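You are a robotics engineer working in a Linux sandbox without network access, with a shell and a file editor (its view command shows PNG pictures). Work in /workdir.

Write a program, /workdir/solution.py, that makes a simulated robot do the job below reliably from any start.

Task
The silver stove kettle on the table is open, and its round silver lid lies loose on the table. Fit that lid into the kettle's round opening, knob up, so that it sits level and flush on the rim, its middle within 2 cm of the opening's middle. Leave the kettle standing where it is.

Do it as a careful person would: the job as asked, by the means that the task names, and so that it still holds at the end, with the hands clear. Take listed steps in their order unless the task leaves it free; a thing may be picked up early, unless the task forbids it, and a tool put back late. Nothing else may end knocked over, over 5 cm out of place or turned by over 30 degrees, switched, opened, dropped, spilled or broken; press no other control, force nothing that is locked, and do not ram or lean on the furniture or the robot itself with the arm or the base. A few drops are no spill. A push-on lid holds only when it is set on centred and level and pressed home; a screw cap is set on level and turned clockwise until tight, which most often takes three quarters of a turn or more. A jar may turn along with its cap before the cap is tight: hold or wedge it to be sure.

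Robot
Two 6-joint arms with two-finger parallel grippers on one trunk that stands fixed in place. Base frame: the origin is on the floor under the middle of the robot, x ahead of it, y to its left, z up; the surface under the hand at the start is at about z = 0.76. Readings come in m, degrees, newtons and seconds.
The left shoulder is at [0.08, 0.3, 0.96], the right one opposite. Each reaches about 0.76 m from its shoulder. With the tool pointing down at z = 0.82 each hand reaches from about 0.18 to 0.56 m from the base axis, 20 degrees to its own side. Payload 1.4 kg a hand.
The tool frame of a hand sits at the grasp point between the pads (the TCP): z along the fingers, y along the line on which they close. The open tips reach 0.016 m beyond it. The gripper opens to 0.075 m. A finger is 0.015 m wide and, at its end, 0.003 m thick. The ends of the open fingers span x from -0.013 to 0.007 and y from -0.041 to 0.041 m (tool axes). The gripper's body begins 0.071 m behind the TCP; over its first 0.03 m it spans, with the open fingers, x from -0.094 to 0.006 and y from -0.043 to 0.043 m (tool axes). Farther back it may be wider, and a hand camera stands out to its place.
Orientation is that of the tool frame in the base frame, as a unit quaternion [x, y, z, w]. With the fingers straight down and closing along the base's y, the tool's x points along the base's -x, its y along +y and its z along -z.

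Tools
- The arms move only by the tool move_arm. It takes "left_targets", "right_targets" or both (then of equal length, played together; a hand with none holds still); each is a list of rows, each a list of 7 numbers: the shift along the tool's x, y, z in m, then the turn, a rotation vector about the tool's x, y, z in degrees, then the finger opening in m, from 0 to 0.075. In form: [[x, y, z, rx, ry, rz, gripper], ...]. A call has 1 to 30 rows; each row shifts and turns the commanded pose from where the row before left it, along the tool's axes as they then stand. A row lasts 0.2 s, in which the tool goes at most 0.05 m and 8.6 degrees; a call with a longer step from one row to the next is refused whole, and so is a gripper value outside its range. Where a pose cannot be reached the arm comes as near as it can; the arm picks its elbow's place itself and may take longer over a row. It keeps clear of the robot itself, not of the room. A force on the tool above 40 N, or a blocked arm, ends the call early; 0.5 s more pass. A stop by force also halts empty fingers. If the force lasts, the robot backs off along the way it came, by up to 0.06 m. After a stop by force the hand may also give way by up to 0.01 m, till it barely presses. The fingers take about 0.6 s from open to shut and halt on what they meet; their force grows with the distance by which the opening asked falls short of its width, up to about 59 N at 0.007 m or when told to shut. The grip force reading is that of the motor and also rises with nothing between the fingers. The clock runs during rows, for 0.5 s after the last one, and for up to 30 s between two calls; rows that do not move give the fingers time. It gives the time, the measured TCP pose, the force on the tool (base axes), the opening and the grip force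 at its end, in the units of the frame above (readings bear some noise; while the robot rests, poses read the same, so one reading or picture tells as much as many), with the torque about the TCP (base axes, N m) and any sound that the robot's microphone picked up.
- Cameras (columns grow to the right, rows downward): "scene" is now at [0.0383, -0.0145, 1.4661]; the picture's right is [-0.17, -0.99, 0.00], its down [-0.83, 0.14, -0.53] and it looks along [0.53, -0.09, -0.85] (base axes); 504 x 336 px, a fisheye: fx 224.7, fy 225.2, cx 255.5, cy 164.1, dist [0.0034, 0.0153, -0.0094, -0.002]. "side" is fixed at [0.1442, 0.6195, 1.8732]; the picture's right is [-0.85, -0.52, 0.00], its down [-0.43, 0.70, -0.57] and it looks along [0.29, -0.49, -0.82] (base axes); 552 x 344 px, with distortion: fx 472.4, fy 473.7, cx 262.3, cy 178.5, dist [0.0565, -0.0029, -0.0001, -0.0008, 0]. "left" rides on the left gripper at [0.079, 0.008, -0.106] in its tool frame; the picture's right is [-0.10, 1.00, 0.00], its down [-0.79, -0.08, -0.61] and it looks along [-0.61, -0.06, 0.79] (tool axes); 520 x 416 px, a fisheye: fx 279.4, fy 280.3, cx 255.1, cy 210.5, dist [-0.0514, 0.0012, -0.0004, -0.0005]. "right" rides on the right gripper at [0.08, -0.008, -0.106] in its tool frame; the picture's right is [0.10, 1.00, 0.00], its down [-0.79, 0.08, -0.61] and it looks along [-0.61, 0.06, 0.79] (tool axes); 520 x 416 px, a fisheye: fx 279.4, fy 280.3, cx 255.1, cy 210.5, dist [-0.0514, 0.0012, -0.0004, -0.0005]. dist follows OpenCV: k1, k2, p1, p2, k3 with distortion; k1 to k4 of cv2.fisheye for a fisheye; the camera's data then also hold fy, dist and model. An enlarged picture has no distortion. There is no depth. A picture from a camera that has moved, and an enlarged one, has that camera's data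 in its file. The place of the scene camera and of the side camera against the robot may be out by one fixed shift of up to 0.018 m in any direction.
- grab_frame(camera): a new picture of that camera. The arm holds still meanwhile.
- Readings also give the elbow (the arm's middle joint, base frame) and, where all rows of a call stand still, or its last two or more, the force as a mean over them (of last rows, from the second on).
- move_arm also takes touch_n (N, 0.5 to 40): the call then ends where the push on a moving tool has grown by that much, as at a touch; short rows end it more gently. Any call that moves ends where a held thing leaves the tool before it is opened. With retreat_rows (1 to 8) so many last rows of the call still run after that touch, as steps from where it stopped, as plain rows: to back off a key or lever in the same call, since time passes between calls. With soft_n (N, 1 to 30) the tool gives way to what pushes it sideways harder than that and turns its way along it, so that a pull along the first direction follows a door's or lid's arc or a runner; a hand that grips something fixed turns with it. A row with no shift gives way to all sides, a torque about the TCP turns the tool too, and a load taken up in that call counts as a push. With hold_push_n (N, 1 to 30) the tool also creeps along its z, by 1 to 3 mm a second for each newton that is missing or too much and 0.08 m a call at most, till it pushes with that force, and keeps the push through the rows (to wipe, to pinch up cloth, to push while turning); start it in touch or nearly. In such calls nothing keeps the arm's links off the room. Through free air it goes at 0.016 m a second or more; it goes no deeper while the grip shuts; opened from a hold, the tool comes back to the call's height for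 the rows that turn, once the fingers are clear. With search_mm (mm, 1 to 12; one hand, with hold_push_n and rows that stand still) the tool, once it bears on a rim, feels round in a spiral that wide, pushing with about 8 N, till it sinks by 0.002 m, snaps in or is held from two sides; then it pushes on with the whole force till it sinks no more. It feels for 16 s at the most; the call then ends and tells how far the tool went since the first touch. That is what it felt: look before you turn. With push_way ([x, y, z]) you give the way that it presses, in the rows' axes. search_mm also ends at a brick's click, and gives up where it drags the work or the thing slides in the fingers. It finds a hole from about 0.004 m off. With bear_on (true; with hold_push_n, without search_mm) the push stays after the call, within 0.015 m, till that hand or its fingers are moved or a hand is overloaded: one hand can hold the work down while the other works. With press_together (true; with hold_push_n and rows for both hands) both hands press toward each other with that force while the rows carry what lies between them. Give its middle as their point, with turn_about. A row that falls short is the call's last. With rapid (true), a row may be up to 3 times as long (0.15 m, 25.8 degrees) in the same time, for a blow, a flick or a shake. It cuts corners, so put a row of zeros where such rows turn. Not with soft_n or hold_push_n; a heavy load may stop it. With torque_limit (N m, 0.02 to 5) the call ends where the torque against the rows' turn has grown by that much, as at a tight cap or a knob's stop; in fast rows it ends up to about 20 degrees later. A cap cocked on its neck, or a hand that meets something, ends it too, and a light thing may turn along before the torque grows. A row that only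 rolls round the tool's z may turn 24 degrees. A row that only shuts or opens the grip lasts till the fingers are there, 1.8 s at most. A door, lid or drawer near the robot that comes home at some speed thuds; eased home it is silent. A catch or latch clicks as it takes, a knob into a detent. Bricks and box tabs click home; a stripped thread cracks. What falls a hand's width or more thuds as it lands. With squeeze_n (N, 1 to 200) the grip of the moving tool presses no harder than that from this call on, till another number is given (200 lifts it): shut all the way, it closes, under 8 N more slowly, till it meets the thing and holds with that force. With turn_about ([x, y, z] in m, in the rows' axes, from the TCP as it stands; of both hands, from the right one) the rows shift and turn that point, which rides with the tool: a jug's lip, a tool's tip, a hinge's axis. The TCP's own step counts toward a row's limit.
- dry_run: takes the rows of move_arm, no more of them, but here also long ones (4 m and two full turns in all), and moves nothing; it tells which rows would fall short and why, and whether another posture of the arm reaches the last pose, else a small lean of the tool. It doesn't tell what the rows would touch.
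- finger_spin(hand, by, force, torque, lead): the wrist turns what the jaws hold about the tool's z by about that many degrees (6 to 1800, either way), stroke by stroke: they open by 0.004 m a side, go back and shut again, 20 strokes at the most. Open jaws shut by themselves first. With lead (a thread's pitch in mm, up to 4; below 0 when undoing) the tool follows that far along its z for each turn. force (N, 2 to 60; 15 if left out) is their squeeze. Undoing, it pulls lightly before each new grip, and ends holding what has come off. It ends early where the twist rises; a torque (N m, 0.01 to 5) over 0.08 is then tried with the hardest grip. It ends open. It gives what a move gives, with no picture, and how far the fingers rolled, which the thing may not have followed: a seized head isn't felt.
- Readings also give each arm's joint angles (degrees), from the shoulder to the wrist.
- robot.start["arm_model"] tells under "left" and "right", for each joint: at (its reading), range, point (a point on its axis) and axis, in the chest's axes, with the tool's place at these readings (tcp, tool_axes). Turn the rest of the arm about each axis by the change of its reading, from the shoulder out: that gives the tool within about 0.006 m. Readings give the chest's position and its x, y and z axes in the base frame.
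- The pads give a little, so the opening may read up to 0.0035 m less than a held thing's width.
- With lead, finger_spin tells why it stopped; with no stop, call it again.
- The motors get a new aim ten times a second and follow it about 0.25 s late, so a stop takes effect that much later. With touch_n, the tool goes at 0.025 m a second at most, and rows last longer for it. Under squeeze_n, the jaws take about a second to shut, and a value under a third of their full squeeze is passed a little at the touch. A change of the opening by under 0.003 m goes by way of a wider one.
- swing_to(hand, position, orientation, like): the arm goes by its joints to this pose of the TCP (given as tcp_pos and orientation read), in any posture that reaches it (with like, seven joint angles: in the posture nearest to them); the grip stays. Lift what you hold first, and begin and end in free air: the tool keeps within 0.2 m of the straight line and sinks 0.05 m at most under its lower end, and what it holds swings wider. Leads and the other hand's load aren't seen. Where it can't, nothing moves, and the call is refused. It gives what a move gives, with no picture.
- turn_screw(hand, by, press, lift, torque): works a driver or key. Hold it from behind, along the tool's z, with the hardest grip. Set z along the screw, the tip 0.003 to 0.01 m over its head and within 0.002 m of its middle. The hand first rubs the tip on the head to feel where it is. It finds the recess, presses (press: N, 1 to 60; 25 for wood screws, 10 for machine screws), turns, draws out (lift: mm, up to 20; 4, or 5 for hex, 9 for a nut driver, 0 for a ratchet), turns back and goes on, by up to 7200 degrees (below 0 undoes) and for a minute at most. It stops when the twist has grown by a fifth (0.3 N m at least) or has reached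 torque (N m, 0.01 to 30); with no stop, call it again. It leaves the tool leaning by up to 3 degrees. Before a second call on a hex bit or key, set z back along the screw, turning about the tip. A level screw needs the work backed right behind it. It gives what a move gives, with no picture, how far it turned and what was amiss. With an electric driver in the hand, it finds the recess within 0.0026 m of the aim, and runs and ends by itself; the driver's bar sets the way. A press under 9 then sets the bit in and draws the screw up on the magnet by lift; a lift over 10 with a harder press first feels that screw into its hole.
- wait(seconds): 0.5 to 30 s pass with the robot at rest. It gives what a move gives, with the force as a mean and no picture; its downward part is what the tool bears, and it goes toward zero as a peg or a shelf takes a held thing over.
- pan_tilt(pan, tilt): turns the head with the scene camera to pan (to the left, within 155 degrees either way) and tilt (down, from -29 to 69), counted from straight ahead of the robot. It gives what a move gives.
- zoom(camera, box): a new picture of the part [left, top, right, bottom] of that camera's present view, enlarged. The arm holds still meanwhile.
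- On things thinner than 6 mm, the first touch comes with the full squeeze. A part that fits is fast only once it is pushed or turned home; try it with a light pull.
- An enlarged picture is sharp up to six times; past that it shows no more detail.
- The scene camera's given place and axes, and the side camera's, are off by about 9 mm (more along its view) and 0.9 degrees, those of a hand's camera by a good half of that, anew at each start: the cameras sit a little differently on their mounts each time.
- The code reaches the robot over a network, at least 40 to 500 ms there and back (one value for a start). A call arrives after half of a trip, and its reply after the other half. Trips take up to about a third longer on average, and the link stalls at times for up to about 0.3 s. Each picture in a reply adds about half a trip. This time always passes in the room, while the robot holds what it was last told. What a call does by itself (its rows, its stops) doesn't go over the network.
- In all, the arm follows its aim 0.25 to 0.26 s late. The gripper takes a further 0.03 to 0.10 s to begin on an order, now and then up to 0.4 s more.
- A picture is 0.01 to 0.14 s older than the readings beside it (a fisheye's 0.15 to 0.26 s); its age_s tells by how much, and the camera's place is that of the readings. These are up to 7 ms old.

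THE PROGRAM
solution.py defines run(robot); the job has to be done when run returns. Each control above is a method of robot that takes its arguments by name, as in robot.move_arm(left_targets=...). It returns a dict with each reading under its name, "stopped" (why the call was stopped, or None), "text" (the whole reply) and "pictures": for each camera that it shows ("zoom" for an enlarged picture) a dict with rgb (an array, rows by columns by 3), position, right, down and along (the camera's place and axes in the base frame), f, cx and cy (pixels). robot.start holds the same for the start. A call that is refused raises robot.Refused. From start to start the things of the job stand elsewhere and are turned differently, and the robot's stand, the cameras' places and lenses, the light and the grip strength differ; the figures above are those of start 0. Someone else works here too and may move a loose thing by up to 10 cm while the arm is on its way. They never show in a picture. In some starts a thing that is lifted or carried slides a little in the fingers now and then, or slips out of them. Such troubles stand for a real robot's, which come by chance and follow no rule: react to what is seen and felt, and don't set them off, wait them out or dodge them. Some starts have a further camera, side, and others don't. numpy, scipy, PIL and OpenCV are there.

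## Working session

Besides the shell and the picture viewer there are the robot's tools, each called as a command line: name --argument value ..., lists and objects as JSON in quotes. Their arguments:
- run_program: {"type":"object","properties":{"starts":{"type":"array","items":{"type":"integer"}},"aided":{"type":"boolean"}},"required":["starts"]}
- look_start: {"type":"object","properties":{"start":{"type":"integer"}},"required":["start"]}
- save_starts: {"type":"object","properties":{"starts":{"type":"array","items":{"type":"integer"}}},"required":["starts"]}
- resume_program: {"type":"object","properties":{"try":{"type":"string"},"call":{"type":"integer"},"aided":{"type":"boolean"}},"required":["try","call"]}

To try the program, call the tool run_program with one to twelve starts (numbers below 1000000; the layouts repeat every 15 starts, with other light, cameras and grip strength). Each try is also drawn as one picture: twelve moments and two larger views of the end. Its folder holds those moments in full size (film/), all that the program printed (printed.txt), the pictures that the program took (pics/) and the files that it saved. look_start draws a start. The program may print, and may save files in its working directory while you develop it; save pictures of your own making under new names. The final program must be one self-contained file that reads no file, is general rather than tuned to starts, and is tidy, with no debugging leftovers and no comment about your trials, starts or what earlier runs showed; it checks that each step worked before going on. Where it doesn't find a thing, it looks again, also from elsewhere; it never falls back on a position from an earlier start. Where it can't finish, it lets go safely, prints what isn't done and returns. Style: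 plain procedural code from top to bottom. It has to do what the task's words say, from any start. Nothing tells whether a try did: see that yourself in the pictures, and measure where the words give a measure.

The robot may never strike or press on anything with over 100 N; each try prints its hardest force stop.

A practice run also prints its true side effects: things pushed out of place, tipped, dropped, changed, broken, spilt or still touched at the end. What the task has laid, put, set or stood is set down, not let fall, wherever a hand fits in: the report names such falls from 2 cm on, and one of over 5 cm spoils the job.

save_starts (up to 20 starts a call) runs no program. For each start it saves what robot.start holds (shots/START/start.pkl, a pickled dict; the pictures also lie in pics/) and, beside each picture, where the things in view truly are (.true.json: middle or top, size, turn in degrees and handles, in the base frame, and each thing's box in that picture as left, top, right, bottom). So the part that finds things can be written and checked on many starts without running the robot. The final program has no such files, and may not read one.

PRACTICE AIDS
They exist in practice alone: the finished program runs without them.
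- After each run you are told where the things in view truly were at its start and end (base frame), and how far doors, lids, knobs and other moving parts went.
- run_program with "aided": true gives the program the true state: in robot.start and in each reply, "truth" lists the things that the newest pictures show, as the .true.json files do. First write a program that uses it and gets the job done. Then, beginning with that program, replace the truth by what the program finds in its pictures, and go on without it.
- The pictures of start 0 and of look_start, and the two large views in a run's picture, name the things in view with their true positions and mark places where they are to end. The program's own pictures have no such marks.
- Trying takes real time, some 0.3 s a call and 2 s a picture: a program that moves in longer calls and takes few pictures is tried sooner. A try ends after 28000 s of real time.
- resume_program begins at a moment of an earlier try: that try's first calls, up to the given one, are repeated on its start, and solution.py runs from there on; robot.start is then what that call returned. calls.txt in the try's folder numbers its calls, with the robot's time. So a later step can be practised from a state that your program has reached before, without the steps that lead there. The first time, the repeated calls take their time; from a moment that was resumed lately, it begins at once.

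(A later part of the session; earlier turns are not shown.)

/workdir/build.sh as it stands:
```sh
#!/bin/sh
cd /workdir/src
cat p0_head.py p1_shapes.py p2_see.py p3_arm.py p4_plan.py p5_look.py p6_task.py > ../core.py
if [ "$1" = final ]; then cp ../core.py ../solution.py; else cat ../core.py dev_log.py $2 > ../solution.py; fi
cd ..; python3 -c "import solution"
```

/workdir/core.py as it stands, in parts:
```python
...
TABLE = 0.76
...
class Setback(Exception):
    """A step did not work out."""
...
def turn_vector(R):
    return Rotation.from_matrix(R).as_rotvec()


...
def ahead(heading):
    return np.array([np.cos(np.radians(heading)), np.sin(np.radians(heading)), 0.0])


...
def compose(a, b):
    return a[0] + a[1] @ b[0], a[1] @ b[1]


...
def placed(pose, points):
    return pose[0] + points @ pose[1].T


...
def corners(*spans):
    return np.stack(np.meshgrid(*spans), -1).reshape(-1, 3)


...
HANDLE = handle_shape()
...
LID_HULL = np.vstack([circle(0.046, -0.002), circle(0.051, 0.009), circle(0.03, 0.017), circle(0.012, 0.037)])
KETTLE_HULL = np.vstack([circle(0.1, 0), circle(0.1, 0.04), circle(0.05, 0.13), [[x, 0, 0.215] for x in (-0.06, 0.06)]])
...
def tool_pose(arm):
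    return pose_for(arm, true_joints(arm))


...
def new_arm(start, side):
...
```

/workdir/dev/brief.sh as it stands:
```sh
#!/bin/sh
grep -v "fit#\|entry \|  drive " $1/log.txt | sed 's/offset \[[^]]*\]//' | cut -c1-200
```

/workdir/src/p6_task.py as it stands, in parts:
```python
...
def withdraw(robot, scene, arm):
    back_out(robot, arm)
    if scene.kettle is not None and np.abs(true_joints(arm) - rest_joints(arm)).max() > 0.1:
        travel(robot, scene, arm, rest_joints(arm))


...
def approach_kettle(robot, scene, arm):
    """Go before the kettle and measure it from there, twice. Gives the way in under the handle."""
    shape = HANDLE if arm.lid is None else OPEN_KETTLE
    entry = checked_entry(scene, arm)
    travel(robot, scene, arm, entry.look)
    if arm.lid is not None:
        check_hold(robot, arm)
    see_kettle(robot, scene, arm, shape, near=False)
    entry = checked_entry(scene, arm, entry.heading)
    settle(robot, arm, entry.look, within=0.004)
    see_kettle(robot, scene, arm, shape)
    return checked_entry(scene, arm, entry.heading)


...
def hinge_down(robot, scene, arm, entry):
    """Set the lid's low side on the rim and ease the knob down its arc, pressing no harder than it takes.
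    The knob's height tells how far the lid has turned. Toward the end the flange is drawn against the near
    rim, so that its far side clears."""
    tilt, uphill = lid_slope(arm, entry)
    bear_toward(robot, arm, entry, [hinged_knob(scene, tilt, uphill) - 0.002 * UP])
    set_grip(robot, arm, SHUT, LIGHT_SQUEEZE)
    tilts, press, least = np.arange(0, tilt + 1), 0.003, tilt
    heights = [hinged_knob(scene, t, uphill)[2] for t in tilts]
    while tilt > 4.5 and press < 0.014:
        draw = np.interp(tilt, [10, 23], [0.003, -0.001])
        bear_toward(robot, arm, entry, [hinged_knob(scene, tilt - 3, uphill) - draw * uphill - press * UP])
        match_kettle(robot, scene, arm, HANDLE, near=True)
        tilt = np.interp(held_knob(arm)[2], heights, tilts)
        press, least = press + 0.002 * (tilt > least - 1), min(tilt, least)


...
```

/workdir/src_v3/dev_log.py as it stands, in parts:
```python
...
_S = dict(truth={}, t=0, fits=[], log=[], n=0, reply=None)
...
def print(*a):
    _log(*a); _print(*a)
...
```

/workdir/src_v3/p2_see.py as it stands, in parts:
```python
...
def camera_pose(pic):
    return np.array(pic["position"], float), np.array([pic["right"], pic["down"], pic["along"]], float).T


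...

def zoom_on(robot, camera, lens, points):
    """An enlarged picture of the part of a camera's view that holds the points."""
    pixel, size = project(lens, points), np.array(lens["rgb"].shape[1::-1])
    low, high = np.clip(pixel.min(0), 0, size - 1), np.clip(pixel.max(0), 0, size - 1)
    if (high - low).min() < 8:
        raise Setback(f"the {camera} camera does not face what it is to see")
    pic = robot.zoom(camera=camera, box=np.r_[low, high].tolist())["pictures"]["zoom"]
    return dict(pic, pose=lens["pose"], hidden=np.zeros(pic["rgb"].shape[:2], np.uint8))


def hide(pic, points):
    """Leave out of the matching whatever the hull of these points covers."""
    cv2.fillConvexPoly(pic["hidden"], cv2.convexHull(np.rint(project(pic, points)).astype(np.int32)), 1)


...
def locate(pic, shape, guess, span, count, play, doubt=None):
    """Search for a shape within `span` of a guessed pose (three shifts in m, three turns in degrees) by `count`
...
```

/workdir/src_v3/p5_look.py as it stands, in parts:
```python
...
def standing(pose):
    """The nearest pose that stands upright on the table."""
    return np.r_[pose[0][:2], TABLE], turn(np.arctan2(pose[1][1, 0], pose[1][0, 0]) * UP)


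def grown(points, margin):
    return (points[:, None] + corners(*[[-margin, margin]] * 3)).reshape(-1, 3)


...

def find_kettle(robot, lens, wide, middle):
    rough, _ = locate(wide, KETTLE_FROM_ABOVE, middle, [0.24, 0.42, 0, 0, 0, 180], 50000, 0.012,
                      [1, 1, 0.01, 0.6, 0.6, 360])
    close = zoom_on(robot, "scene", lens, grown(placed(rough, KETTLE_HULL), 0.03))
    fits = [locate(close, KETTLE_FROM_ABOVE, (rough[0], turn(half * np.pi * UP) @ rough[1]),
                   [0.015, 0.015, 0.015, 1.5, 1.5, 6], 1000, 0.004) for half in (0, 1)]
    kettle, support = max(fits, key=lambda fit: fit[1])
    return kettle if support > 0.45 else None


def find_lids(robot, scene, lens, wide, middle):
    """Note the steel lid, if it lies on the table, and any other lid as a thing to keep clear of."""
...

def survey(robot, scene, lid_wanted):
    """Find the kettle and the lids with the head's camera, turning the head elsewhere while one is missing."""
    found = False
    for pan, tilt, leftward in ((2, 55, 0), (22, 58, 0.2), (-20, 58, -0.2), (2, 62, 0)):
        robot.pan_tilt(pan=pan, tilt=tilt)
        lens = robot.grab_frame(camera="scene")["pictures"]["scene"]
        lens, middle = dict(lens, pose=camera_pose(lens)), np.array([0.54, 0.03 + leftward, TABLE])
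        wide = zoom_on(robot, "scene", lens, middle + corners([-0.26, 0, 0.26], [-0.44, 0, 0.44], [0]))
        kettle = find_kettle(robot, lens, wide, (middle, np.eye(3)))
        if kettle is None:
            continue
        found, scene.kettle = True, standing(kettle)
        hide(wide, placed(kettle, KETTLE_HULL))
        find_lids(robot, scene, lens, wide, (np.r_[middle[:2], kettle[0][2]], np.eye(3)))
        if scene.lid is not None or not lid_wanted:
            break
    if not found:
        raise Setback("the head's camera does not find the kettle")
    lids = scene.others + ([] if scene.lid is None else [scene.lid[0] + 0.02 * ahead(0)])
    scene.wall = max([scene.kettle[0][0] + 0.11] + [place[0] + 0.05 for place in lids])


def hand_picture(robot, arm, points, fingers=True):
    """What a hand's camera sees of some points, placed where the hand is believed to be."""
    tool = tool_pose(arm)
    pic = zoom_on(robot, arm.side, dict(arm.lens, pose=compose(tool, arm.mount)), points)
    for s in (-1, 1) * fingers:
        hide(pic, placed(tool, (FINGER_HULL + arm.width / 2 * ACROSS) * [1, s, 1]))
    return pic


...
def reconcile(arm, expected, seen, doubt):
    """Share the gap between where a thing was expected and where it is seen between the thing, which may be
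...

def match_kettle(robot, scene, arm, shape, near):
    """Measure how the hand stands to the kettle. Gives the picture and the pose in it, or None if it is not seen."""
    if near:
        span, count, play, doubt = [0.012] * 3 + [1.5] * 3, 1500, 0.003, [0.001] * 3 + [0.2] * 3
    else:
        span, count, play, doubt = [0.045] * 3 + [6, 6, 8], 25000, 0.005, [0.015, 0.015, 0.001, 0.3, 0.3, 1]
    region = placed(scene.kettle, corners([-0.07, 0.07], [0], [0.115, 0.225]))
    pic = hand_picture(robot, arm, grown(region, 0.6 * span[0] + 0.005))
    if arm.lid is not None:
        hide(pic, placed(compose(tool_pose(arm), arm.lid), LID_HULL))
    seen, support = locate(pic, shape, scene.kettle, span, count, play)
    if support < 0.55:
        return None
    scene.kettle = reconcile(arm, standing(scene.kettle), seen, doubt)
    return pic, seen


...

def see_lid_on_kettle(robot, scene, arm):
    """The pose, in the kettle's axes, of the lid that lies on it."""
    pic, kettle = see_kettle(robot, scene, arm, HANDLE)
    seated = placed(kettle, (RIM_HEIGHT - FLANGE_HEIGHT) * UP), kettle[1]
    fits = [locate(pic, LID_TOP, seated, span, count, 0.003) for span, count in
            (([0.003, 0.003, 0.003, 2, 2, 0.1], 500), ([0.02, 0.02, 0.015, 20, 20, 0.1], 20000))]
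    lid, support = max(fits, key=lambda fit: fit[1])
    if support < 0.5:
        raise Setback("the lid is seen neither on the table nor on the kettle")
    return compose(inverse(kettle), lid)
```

```bash
cd /workdir; python3 - <<'E'
s=open('src/p5_look.py').read()
def rep(a,b):
    global s
    assert s.count(a)==1,a
    s=s.replace(a,b)
rep('''def find_kettle(robot, lens, wide, middle):''','''def find_kettle(robot, lens, wide, middle):''')
s=s.replace('zoom_on(robot, "scene", lens, ','zoom_on(robot, lens, ')
old=s[s.index('def survey('):s.index('def hand_picture(')]
rep(old,'''def survey(robot, scene, lid_wanted):
    """Find the kettle and the lids with the head's camera. While one of them is missing, turn the head
    elsewhere, and try the side camera if there is one."""
    found = False
    for camera, pan, tilt, leftward in (("scene", 2, 55, 0), ("scene", 22, 58, 0.2), ("scene", -20, 58, -0.2),
                                        ("side", 2, 62, 0), ("scene", 2, 62, 0)):
        if camera not in robot.start["pictures"]:
            continue
        robot.pan_tilt(pan=pan, tilt=tilt)
        lens = robot.grab_frame(camera=camera)["pictures"][camera]
        lens, middle = dict(lens, name=camera, pose=camera_pose(lens)), np.array([0.54, 0.03 + leftward, TABLE])
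        wide = zoom_on(robot, lens, middle + corners([-0.26, 0, 0.26], [-0.44, 0, 0.44], [0]))
        kettle = find_kettle(robot, lens, wide, (middle, np.eye(3)))
        if kettle is None:
            continue
        found, scene.kettle = True, standing(kettle)
        hide(wide, placed(kettle, KETTLE_HULL))
        find_lids(robot, scene, lens, wide, (np.r_[middle[:2], kettle[0][2]], np.eye(3)))
        if scene.lid is not None or not lid_wanted:
            break
    if not found:
        raise Setback("the kettle is not found")
    lids = scene.others + ([] if scene.lid is None else [scene.lid[0] + 0.02 * ahead(0)])
    scene.wall = max([scene.kettle[0][0] + 0.11] + [place[0] + 0.05 for place in lids])


''')
rep('zoom_on(robot, arm.side, dict(arm.lens, pose=compose(tool, arm.mount)), points)','zoom_on(robot, dict(arm.lens, name=arm.side, pose=compose(tool, arm.mount)), points)')
old=s[s.index('def match_kettle('):s.index('def see_lid_on_kettle(')]
rep(old,'''def match_kettle(robot, scene, arm, shape, search):
    """Measure how the hand stands to the kettle. Gives the picture and the pose in it, or None if it is not seen."""
    span, count, play, doubt = {
        "narrow": ([0.004] * 3 + [0.5] * 3, 300, 0.002, [0.001] * 3 + [0.2] * 3),
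        "near": ([0.012] * 3 + [1.5] * 3, 1500, 0.003, [0.001] * 3 + [0.2] * 3),
        "wide": ([0.045] * 3 + [6, 6, 8], 25000, 0.005, [0.015, 0.015, 0.001, 0.3, 0.3, 1])}[search]
    region = placed(scene.kettle, corners([-0.07, 0.07], [0], [0.115, 0.225]))
    pic = hand_picture(robot, arm, grown(region, max(0.012, 0.7 * span[0])))
    if arm.lid is not None:
        hide(pic, placed(compose(tool_pose(arm), arm.lid), LID_HULL))
    seen, support = locate(pic, shape, scene.kettle, span, count, play)
    if support < 0.55:
        return None
    scene.kettle = reconcile(arm, standing(scene.kettle), seen, doubt)
    return pic, seen


def see_kettle(robot, scene, arm, shape, searches=("near", "wide")):
    """Measure the kettle, searching wider if it is not close to where it was."""
    for search in searches:
        found = match_kettle(robot, scene, arm, shape, search)
        if found:
            return found
    raise Setback("the kettle is not where it was")


''')
rep('''    if support < 0.5:
        raise Setback("the lid is seen neither''','''    if support < 0.55:
        raise Setback("the lid is seen neither''')
open('src/p5_look.py','w').write(s)
s=open('src/p2_see.py').read()
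rep('def zoom_on(robot, camera, lens, points):','def zoom_on(robot, lens, points):')
rep('''f"the {camera} camera does not''','''f"the {lens['name']} camera does not''')
rep('robot.zoom(camera=camera,','robot.zoom(camera=lens["name"],')
open('src/p2_see.py','w').write(s)
s=open('src/p6_task.py').read()
rep('see_kettle(robot, scene, arm, shape, near=False)','see_kettle(robot, scene, arm, shape, ["wide"])')
rep('''        match_kettle(robot, scene, arm, HANDLE, near=True)
''','''        if not match_kettle(robot, scene, arm, HANDLE, "narrow"):
            match_kettle(robot, scene, arm, HANDLE, "near")
''')
open('src/p6_task.py','w').write(s)
E
cat > src/x5.py <<'E'
def _run(robot):
    arms = {side: new_arm(robot.start, side) for side in ("left", "right")}
    scene = SimpleNamespace(arms=arms, kettle=None, lid=None, others=[], wall=None)
    for arm in arms.values(): withdraw(robot, scene, arm)
    print(list(robot.start["pictures"]))
    robot.start = dict(robot.start, pictures={k: v for k, v in robot.start["pictures"].items() if k != "scene"})
    survey(robot, scene, True)
    print(1000 * scene.kettle[0], np.degrees(turn_vector(scene.kettle[1]))[2], scene.lid and 1000 * scene.lid[0], 1000 * np.array(scene.others), scene.wall)
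E
./build.sh dev x5.py; ls shots/*/pics/*side.png
```

```text
shots/0/pics/000_side.png
shots/1/pics/000_side.png
shots/10/pics/000_side.png
shots/11/pics/000_side.png
shots/12/pics/000_side.png
shots/13/pics/000_side.png
shots/14/pics/000_side.png
shots/15/pics/000_side.png
shots/16/pics/000_side.png
shots/17/pics/000_side.png
shots/18/pics/000_side.png
shots/19/pics/000_side.png
shots/2/pics/000_side.png
shots/3/pics/000_side.png
shots/4/pics/000_side.png
shots/5/pics/000_side.png
shots/6/pics/000_side.png
shots/7/pics/000_side.png
shots/8/pics/000_side.png
shots/9/pics/000_side.png
```

run_program --starts '[1,3,8,13]' --aided true

```text
start 1: the program ran to its end; ended at 24 s after 11 calls; force stops 0; side effects: none; picture: runs/044_start1/film.png
truly, at the start (base frame, m): stove kettle lid middle [0.399, -0.033, 0.778], turned 42.0 degrees; stove kettle middle [0.53, 0.203, 0.872], turned -32.0 degrees; teapot lid middle [0.64, -0.077, 0.78], turned 90.0 degrees
truly, at the end (base frame, m): stove kettle lid middle [0.399, -0.033, 0.778], turned 42.0 degrees; stove kettle middle [0.53, 0.203, 0.872], turned -32.0 degrees
['scene', 'right', 'left', 'side']
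[556.2 208.9 760. ] -32.669184649237856 [409.2 -20.9 760. ] [] 0.6661675608653282

start 3: the program ran to its end; ended at 24 s after 11 calls; force stops 0; side effects: none; picture: runs/044_start3/film.png
truly, at the start (base frame, m): stove kettle lid middle [0.426, -0.263, 0.778], turned 33.0 degrees; stove kettle middle [0.516, -0.02, 0.872], turned 99.0 degrees; teapot lid middle [0.669, -0.24, 0.78], turned 90.0 degrees
truly, at the end (base frame, m): stove kettle lid middle [0.426, -0.263, 0.778], turned 33.0 degrees; stove kettle middle [0.516, -0.02, 0.872], turned 99.0 degrees
['scene', 'right', 'left', 'side']
[528.6   4.  760. ] 99.40492237141578 [ 441.7 -256.4  760. ] [[ 687.7 -236.7  760. ]] 0.7376749190551405

start 8: the program ran to its end; ended at 26 s after 11 calls; force stops 0; side effects: none; picture: runs/044_start8/film.png
truly, at the start (base frame, m): stove kettle lid middle [0.415, 0.027, 0.778], turned -87.0 degrees; stove kettle middle [0.559, 0.211, 0.872], turned -173.0 degrees; teapot lid middle [0.69, -0.021, 0.78], turned 90.0 degrees
truly, at the end (base frame, m): stove kettle lid middle [0.415, 0.027, 0.778], turned -87.0 degrees; stove kettle middle [0.559, 0.211, 0.872], turned -173.0 degrees
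['scene', 'right', 'left', 'side']
[537.2 209.4 760. ] -173.48107396582694 [407.2  23.2 760. ] [[691.8 -28.4 760. ]] 0.7417846171937982

start 13: the program ran to its end; ended at 28 s after 11 calls; force stops 0; side effects: none; picture: runs/044_start13/film.png
truly, at the start (base frame, m): stove kettle lid middle [0.513, -0.02, 0.778], turned 46.0 degrees; stove kettle middle [0.518, 0.276, 0.872], turned 175.0 degrees
truly, at the end (base frame, m): stove kettle lid middle [0.513, -0.02, 0.778], turned 46.0 degrees; stove kettle middle [0.518, 0.276, 0.872], turned 175.0 degrees
['scene', 'right', 'left', 'side']
[518. 308. 760.] 174.2286378789928 [526.4   3.8 760. ] [[711.4  53.6 760. ]] 0.7614087970048345
```

```bash
cd /workdir; cat > src/x6.py <<'E'
_take = take_lid
def take_lid(robot, scene, arm):
    first = "rng" not in _S
    if first:
        _S["rng"] = np.random.default_rng(int(1e5 * scene.lid[0][0]))
        a = _S["rng"].uniform(0, 360); print("lid belief shifted", int(a))
        scene.lid = scene.lid[0] + 0.095 * ahead(a), scene.lid[1]
    _take(robot, scene, arm)
    if "k" not in _S:
        _S["k"] = a = _S["rng"].uniform(0, 360); print("kettle belief shifted", int(a))
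        scene.kettle = scene.kettle[0] + 0.09 * ahead(a), scene.kettle[1]
E
./build.sh dev x6.py
```

```text
(no output)
```

run_program --starts '[2,4,7,9,10,12,13,14]' --aided true

```text
start 2: the program ran to its end; ended at 238 s after 117 calls; force stops 0; side effects: none; picture: runs/045_start2/film.png
truly, at the start (base frame, m): stove kettle lid middle [0.423, -0.201, 0.778], turned 3.0 degrees; stove kettle middle [0.588, 0.092, 0.872], turned -82.0 degrees; teapot lid middle [0.589, -0.24, 0.78], turned 90.0 degrees
truly, at the end (base frame, m): stove kettle lid middle [0.589, 0.076, 0.897], turned 10.0 degrees; stove kettle middle [0.588, 0.092, 0.872], turned -82.0 degrees; teapot lid middle [0.589, -0.24, 0.78], turned 90.0 degrees
lid belief shifted 281
kettle belief shifted 348
Setback: the lid has to be taken up anew
Done: the lid sits flush on the kettle.

start 4: the program ran to its end; ended at 160 s after 86 calls; force stops 0; side effects: none; picture: runs/045_start4/film.png
truly, at the start (base frame, m): stove kettle lid middle [0.42, -0.054, 0.778], turned 175.0 degrees; stove kettle middle [0.511, 0.164, 0.872], turned 167.0 degrees; teapot lid middle [0.594, -0.19, 0.78], turned 90.0 degrees
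truly, at the end (base frame, m): stove kettle lid middle [0.495, 0.167, 0.897], turned 174.0 degrees; stove kettle middle [0.511, 0.164, 0.872], turned 167.0 degrees; teapot lid middle [0.594, -0.19, 0.78], turned 90.0 degrees
lid belief shifted 27
kettle belief shifted 30
Setback: the kettle is not where it was
Done: the lid sits flush on the kettle.

start 7: the program ran to its end; ended at 157 s after 76 calls; force stops 0; side effects: none; picture: runs/045_start7/film.png
truly, at the start (base frame, m): stove kettle lid middle [0.462, 0.064, 0.778], turned -87.0 degrees; stove kettle middle [0.46, 0.28, 0.872], turned 81.0 degrees
truly, at the end (base frame, m): stove kettle lid middle [0.476, 0.298, 0.897], turned -153.0 degrees; stove kettle middle [0.475, 0.281, 0.872], turned 85.0 degrees
lid belief shifted 129
kettle belief shifted 12
Setback: the kettle is not where it was
Done: the lid sits flush on the kettle.

start 9: the program ran to its end; ended at 176 s after 88 calls; force stops 0; side effects: none; picture: runs/045_start9/film.png
truly, at the start (base frame, m): stove kettle lid middle [0.503, -0.072, 0.778], turned 41.0 degrees; stove kettle middle [0.527, 0.219, 0.872], turned 65.0 degrees; teapot lid middle [0.74, -0.107, 0.78], turned 90.0 degrees
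truly, at the end (base frame, m): stove kettle lid middle [0.534, 0.235, 0.897], turned 60.0 degrees; stove kettle middle [0.527, 0.219, 0.872], turned 65.0 degrees
lid belief shifted 271
kettle belief shifted 258
Setback: the kettle is not where it was
Done: the lid sits flush on the kettle.

start 10: the program ran to its end; ended at 135 s after 82 calls; force stops 0; side effects: none; picture: runs/045_start10/film.png
truly, at the start (base frame, m): stove kettle lid middle [0.442, -0.105, 0.778], turned 11.0 degrees; stove kettle middle [0.454, 0.176, 0.872], turned 86.0 degrees; teapot lid middle [0.697, -0.14, 0.78], turned 90.0 degrees
truly, at the end (base frame, m): stove kettle lid middle [0.454, 0.193, 0.897], turned -45.0 degrees; stove kettle middle [0.454, 0.177, 0.872], turned 86.0 degrees
lid belief shifted 240
kettle belief shifted 153
Done: the lid sits flush on the kettle.

start 12: the program ran to its end; ended at 143 s after 83 calls; force stops 0; side effects: none; picture: runs/045_start12/film.png
truly, at the start (base frame, m): stove kettle lid middle [0.365, -0.18, 0.778], turned 114.0 degrees; stove kettle middle [0.581, 0.111, 0.872], turned 161.0 degrees; teapot lid middle [0.568, -0.19, 0.78], turned 90.0 degrees
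truly, at the end (base frame, m): stove kettle lid middle [0.565, 0.115, 0.897], turned 116.0 degrees; stove kettle middle [0.581, 0.111, 0.872], turned 161.0 degrees; teapot lid middle [0.568, -0.19, 0.78], turned 90.0 degrees
lid belief shifted 336
Setback: the lid is not where it was
kettle belief shifted 284
Done: the lid sits flush on the kettle.

start 13: the program ran to its end; ended at 172 s after 81 calls; force stops 0; side effects: none; picture: runs/045_start13/film.png
truly, at the start (base frame, m): stove kettle lid middle [0.513, -0.02, 0.778], turned 46.0 degrees; stove kettle middle [0.518, 0.276, 0.872], turned 175.0 degrees
truly, at the end (base frame, m): stove kettle lid middle [0.501, 0.276, 0.897], turned 86.0 degrees; stove kettle middle [0.517, 0.276, 0.872], turned 175.0 degrees
lid belief shifted 165
kettle belief shifted 161
Done: the lid sits flush on the kettle.

start 14: the program ran to its end; ended at 236 s after 128 calls; force stops 0; side effects: none; picture: runs/045_start14/film.png
truly, at the start (base frame, m): stove kettle lid middle [0.444, -0.003, 0.778], turned 142.0 degrees; stove kettle middle [0.605, 0.189, 0.872], turned 175.0 degrees; teapot lid middle [0.64, -0.1, 0.78], turned 90.0 degrees
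truly, at the end (base frame, m): stove kettle lid middle [0.588, 0.189, 0.897], turned 159.0 degrees; stove kettle middle [0.604, 0.189, 0.872], turned 175.0 degrees
lid belief shifted 294
kettle belief shifted 339
Setback: the lid slipped out of the fingers
Setback: the lid slipped out of the fingers
Done: the lid sits flush on the kettle.
```

```bash
cd /workdir; sed -n '/kettle belief/,/carry_in/p' runs/045_start7/log.txt | cut -c1-170 | grep -v "entry "; echo; sh dev/brief.sh runs/045_start14 | cut -c1-170 | grep -v "knob believed"; echo; sh dev/brief.sh runs/045_start2 | cut -c1-170 | grep -v "knob believed"
```

```text
 66.2 kettle belief shifted 12
 66.2 approach_kettle call 30
 73.9    drive l 3 miss [ -9.2 -11.4 -28.4] F [1.2, -2.0, -0.8]
 73.9    fit#13 call 32 LID_FROM_SIDE 0.53 [-3.   0.3 -1.3] [0.7 7.6 0. ]
 73.9    fit#14 call 32 LID_FROM_SIDE 0.50 [-2.1  0.5 -0.8] [ 1.1  6.9 -0. ]
 73.9  in hand: knob [-0.5  0.2  4.1] pitch 30.4 roll 0.5 w 0.022
 73.9    fit#15 call 33 OPEN_KETTLE 0.34 [-24.3 -38.1  -9.6] [-2.7 -0.2 -0.5]
 73.9  kettle: offset [ 0.   0.1  0.9  2.5  1.2 -0.4] knob believed [-137.5  -16.4  212. ] true-believed [75.4 21.2 -1. ] tilt 17 / 18
 73.9 Setback: the kettle is not where it was
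 73.9 fit_lid call 33
 79.9    drive l 1 miss [-3.2  2.2  1.7] F [-1.8, -0.8, -3.6]
 79.9 survey call 34
 81.2    fit#16 call 37 KETTLE_FROM_ABOVE 0.67 [-71.4 261.2  -0.1] [ -0.1  -0.1 -94.9]
 81.2    fit#17 call 38 KETTLE_FROM_ABOVE 0.71 [-3.1 -3.2  5.2] [ 0.  -0.5  0.4]
 81.2    fit#18 call 38 KETTLE_FROM_ABOVE 0.72 [-3.1 -3.2  5.3] [-0.1 -0.6  0.3]
 81.2    fit#19 call 38 LID_FROM_ABOVE 0.45 [138.  -13.1  -1.1] [-0.   0.1 -0. ]
 81.2    fit#20 call 38 SMALL_LID 0.40 [ 79.5 389.4   0. ] [0. 0. 0.]
 81.2    fit#21 call 38 LID_FROM_ABOVE 0.22 [133.3 -10.9   0. ] [0. 0. 0.]
 81.2 approach_kettle call 38
 92.6    drive l 1 miss [1.1 4.  4.9] F [1.2, 1.8, 1.1]
 92.6    fit#22 call 40 LID_FROM_SIDE 0.58 [-1.5  0.3 -0.7] [ 0.3  1.7 -0. ]
 92.6    fit#23 call 40 LID_FROM_SIDE 0.58 [-1.7  0.3 -0.8] [0.3 1.8 0. ]
 92.6  in hand: knob [0.1 0.1 3.5] pitch 28.7 roll 0.8 w 0.022
 92.6    fit#24 call 41 OPEN_KETTLE 0.85 [-5.2  9.8 -2.4] [-0.6  1.6  0.7]
 92.6  kettle: offset [ 0.  -0.7  2.   0.8  0.2 -0.6] knob believed [-126.1   -5.1  244.6] true-believed [ 2.3 -1.   1.4] tilt 16 / 17
 97.6    drive l 1 miss [-0.7 -0.5 -1.5] F [0.1, 1.6, 0.6]
 97.6    fit#25 call 43 OPEN_KETTLE 0.81 [-0.4 -1.4 -0.3] [ 0.1  0.2 -0. ]
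 97.6  kettle: offset [ 0.8 -0.9  2.6  0.1 -0.6 -0.6] knob believed [-132.6    1.   237.9] true-believed [ 2.9 -0.5  2.1] tilt 14 / 15
 97.6 carry_in call 43

  0.0 fit_lid call 0
 16.5 survey call 6
 18.0 lid belief shifted 294
 18.0 take_lid call 12
 28.8  grip (0.055,) 0.0555 0.1 (array([ -49.1, -235.7,   33. ]), 0)
 33.5  on table: moved 125 knob in tool [ 47.6 123.   83. ]  [[0.444, -0.003, 0.793]]
 40.0  on table: moved 4 knob in tool [34.5 -2.3 83.5]  [[0.444, -0.003, 0.793]]
 43.3  on table: moved 3 knob in tool [ 6.9 -2.3 32.9]  [[0.444, -0.003, 0.793]]
 45.8  on table: moved 4 knob in tool [3.1 0.1 1. ]  [[0.444, -0.003, 0.793]]
 51.8  on table: moved 2 knob in tool [-2.1  1.4  4.1]  [[0.444, -0.003, 0.793]]
 55.9  grip (0.0,) 0.0221 23.4 (array([-212.8, -112.7,   33. ]), 0)
 58.0  in hand: knob [ 4.1 -0.1  7.6] pitch 37.4 roll -2.3 w 0.0234
 58.0 kettle belief shifted 339
 58.0 put_down call 30
 61.3 !! move_arm stopped in row 1 (right hand): the held thing left the tool; the commanded pose is now the measured one []
 61.3 Setback: the lid slipped out of the fingers
 61.3 fit_lid call 31
 67.4 survey call 32
 68.6 take_lid call 37
 78.2  grip (0.055,) 0.0548 0.0 (array([ -50.5, -238.7,   33. ]), 0)
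 83.7  on table: moved 10 knob in tool [33.1  8.7 86.2]  [[0.44, -0.004, 0.793]]
 87.1  on table: moved 1 knob in tool [ 5.8  0.8 32.3]  [[0.44, -0.004, 0.793]]
 89.7  on table: moved 1 knob in tool [-0.6  0.   5.5]  [[0.44, -0.004, 0.793]]
 93.6  grip (0.0,) 0.0221 23.4 (array([-232.4,  -74.3,   33. ]), 0)
 96.8 !! move_arm stopped in row 7 (right hand): the held thing left the tool; the commanded pose is now the measured one []
 96.8 Setback: the lid slipped out of the fingers
 96.8 fit_lid call 46
104.3 survey call 48
105.5 take_lid call 53
114.8  grip (0.055,) 0.0547 0.0 (array([ -63.7, -244.1,   33. ]), 0)
120.2  on table: moved 7 knob in tool [33.5  5.9 81.3]  [[0.428, -0.005, 0.793]]
123.3  on table: moved 2 knob in tool [ 1.4  2.7 35.6]  [[0.428, -0.005, 0.793]]
127.3  on table: moved 0 knob in tool [-2.2 -0.3  4.6]  [[0.428, -0.005, 0.793]]
131.1  grip (0.0,) 0.022 23.4 (array([-243. ,  -67.5,   33. ]), 0)
133.4  in hand: knob [-0.8  0.1  3.3] pitch 37.8 roll 0.4 w 0.022
133.4 approach_kettle call 64
137.7  in hand: knob [-0.9 -0.   3.4] pitch 37.9 roll 0.5 w 0.022
142.1 carry_in call 70
152.4  in hand: knob [-1.   0.   4.1] pitch 37.6 roll 0.6 w 0.022
165.4 seat_lid call 86
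165.4 hinge_down call 86
170.1  grip (0.0, 2) 0.0226 6.1 (array([-24.3,   0.7, 174. ]), 33)
216.0 let_go call 120
220.3  grip (0.035, 2) 0.0355 0.0 (array([ -1. ,  -0.3, 152. ]), 0)
227.3  kettle: 
227.3  on kettle: seat [-0.2  0.6  0.5] tilt 0.6 flush True knob seen [  0.4  -0.8 152. ] true (array([  0.,  -1., 152.]), 0)
235.7 Done: the lid sits flush on the kettle.

  0.0 fit_lid call 0
 17.5 survey call 6
 19.0 lid belief shifted 281
 19.0 take_lid call 12
 30.9  grip (0.055,) 0.0551 0.0 (array([ -36. , -321.4,   33. ]), 0)
 34.2  on table: moved 101 knob in tool [74.6 85.8 41.9]  [[0.423, -0.201, 0.793]]
 43.2  on table: moved 2 knob in tool [32.5 -5.  84.5]  [[0.423, -0.201, 0.793]]
 46.7  on table: moved 1 knob in tool [ 4.4  0.2 35.6]  [[0.423, -0.201, 0.793]]
 49.8  on table: moved 1 knob in tool [-1.6  1.2  5.4]  [[0.423, -0.201, 0.793]]
 54.0  grip (0.0,) 0.0219 23.4 (array([  -4.3, -323.4,   33. ]), 0)
 56.2  in hand: knob [-1.3  0.1  4.8] pitch 37.3 roll 0.1 w 0.0219
 56.2 kettle belief shifted 348
 56.2 put_down call 25
 72.0  grip (0.0, 2) 0.0224 6.4 (array([-148.9,  -80.6,   33. ]), 1)
 76.0 let_go call 30
 79.5  grip (0.055, 2) 0.0546 0.1 (array([-147.5,  -80.3,   33. ]), 0)
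 83.3 Setback: the lid has to be taken up anew
 83.3 fit_lid call 34
 88.5 survey call 35
 89.8 take_lid call 40
 99.9  grip (0.055,) 0.0546 0.2 (array([ -21.4, -166.5,   33. ]), 0)
105.3  on table: moved 42 knob in tool [52.3 24.  57.7]  [[0.502, -0.067, 0.793]]
108.9  on table: moved 3 knob in tool [ 9.3  2.4 32.7]  [[0.502, -0.067, 0.793]]
116.4  on table: moved 0 knob in tool [-1.9 -0.3  4.9]  [[0.502, -0.067, 0.793]]
120.5  grip (0.0,) 0.0219 23.8 (array([-167.8,    5.3,   33. ]), 0)
122.7  in hand: knob [-1.4  0.2  4.8] pitch 37.9 roll -0.1 w 0.0219
122.7 approach_kettle call 53
129.2  in hand: knob [-1.4  0.1  4.6] pitch 38.0 roll 0.1 w 0.0219
133.6 carry_in call 58
149.6  in hand: knob [-1.5  0.2  5.4] pitch 37.5 roll 0.3 w 0.0219
167.8 seat_lid call 78
167.8 hinge_down call 78
173.4  grip (0.0, 2) 0.0224 5.6 (array([-22.1,   1.1, 172. ]), 30)
215.8 let_go call 108
220.2  grip (0.035, 2) 0.0355 0.0 (array([ -1. ,   0.1, 152. ]), 0)
227.7  kettle: 
227.7  on kettle: seat [-0.  -1.8  0.5] tilt 0.3 flush True knob seen [ -1.6  -0.  152. ] true (array([ -1.,   0., 152.]), 0)
237.9 Done: the lid sits flush on the kettle.
```

View /workdir/runs/045_start7/film.png

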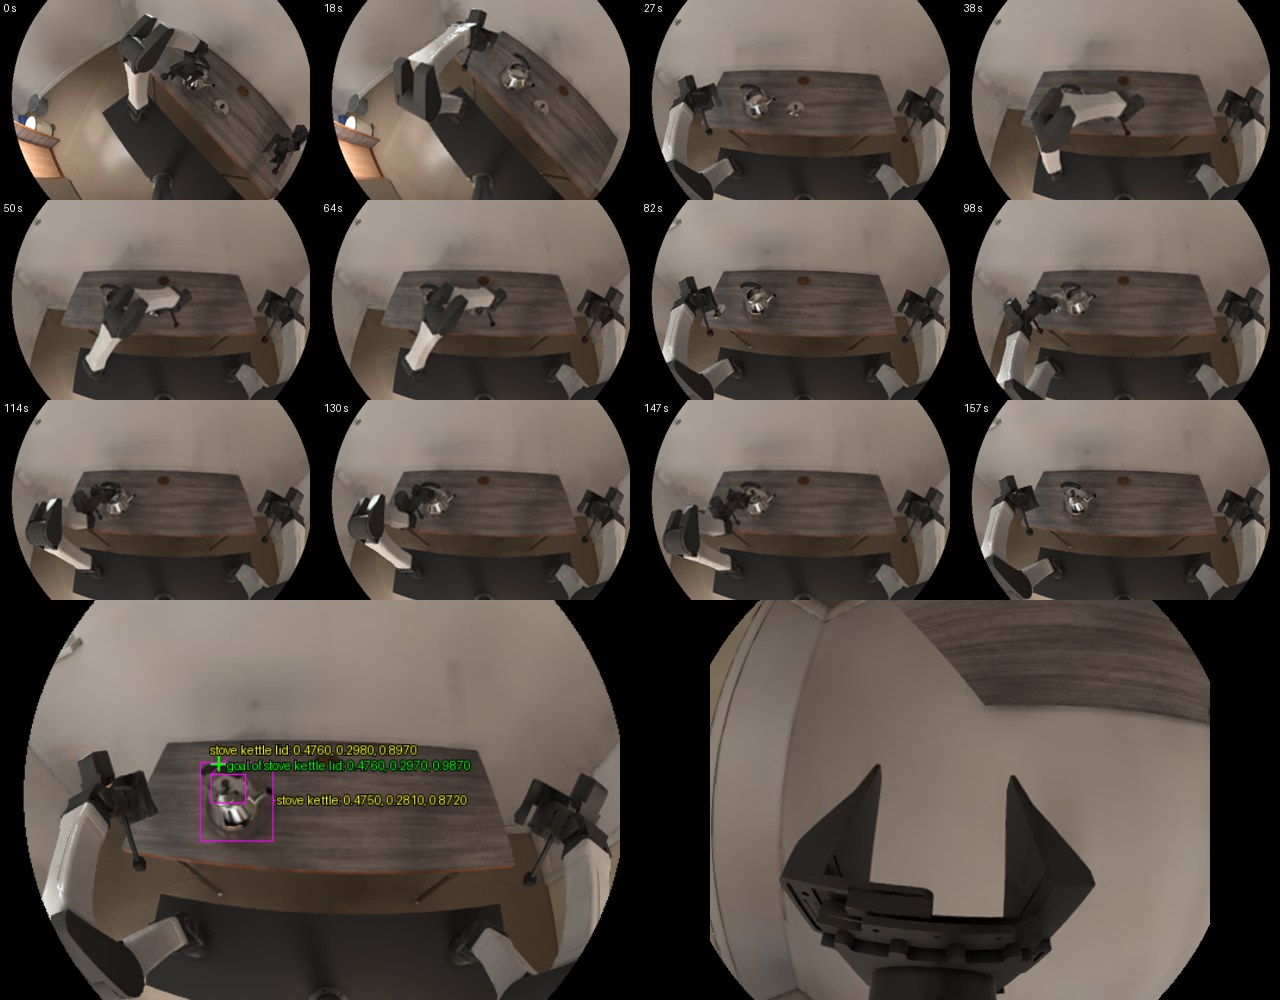

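```bash
cd /workdir; grep -B3 "left the tool" runs/0[1-4]*/log.txt | grep -v "^--" | cut -c1-150 | grep "left the tool" ; awk 'length>120{print FILENAME":"FNR": "length}' src/p*.py; python3 -m pyflakes core.py 2>&1 | head; python3 - <<'E'
import re,ast
s=open('/workdir/core.py').read()
t=ast.parse(s)
names=[n.name for n in t.body if isinstance(n,ast.FunctionDef)]+[x.id for n in t.body if isinstance(n,ast.Assign) for tg in n.targets for x in ast.walk(tg) if isinstance(x,ast.Name)]
for n in names:
    c=len(re.findall(r'\b'+n+r'\b',s))
    if c<2: print('unused',n)
for f in t.body:
    if isinstance(f,ast.FunctionDef):
        used={x.id for x in ast.walk(f) if isinstance(x,ast.Name) and isinstance(x.ctx,ast.Load)}
        for a in f.args.args:
            if a.arg not in used: print('unused arg',f.name,a.arg)
        for x in ast.walk(f):
            if isinstance(x,ast.Name) and isinstance(x.ctx,ast.Store) and x.id not in used and x.id!='_': print('unused var',f.name,x.id)
        loc={x.id for x in ast.walk(f) if isinstance(x,ast.Name) and isinstance(x.ctx,ast.Store)}|{a.arg for a in f.args.args}
        if loc&set(names): print('shadow',f.name,loc&set(names))
E
```

```text
runs/017_start3/log.txt:147.6 !! move_arm stopped in row 19 (right hand): the held thing left the tool; the commanded pose is now the measured one []
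runs/017_start3/log.txt:<run_path>.Setback: the right arm stopped short (stopped in row 19 (right hand): the held thing left the tool; the commanded p
runs/018_start5/log.txt: 51.6 !! move_arm stopped in row 10 (left hand): the held thing left the tool; the commanded pose is now the measured one []
runs/018_start5/log.txt: 51.6 Setback: the left arm stopped short (stopped in row 10 (left hand): the held thing left the tool; the commanded pose is 
runs/023_start17/log.txt: 50.5 !! move_arm stopped in row 8 (right hand): the held thing left the tool; the commanded pose is now the measured one []
runs/023_start17/log.txt: 85.0 !! move_arm stopped in row 7 (right hand): the held thing left the tool; the commanded pose is now the measured one []
runs/023_start6/log.txt: 56.6 !! move_arm stopped in row 7 (left hand): the held thing left the tool; the commanded pose is now the measured one []
runs/023_start6/log.txt:340.1 !! move_arm stopped in row 5 (left hand): the held thing left the tool; the commanded pose is now the measured one []
runs/023_start8/log.txt:271.3 !! move_arm stopped in row 6 (right hand): the held thing left the tool; the commanded pose is now the measured one []
runs/034_start8/log.txt:246.1 !! move_arm stopped in row 15 (right hand): the held thing left the tool; the commanded pose is now the measured one []
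runs/038_start8/log.txt:238.5 !! move_arm stopped in row 8 (right hand): the held thing left the tool; the commanded pose is now the measured one []
runs/045_start14/log.txt: 61.3 !! move_arm stopped in row 1 (right hand): the held thing left the tool; the commanded pose is now the measured one []
runs/045_start14/log.txt: 96.8 !! move_arm stopped in row 7 (right hand): the held thing left the tool; the commanded pose is now the measured one []
src/p1_shapes.py:69: 127
src/p1_shapes.py:70: 128
src/p1_shapes.py:77: 124
src/p1_shapes.py:81: 128
src/p3_arm.py:64: 121
src/p4_plan.py:10: 121
src/p4_plan.py:11: 121
src/p4_plan.py:99: 122
src/p4_plan.py:123: 122
python3.13: No module named pyflakes
unused run
shadow new_arm {'travel'}
shadow rows_along {'turned'}
```

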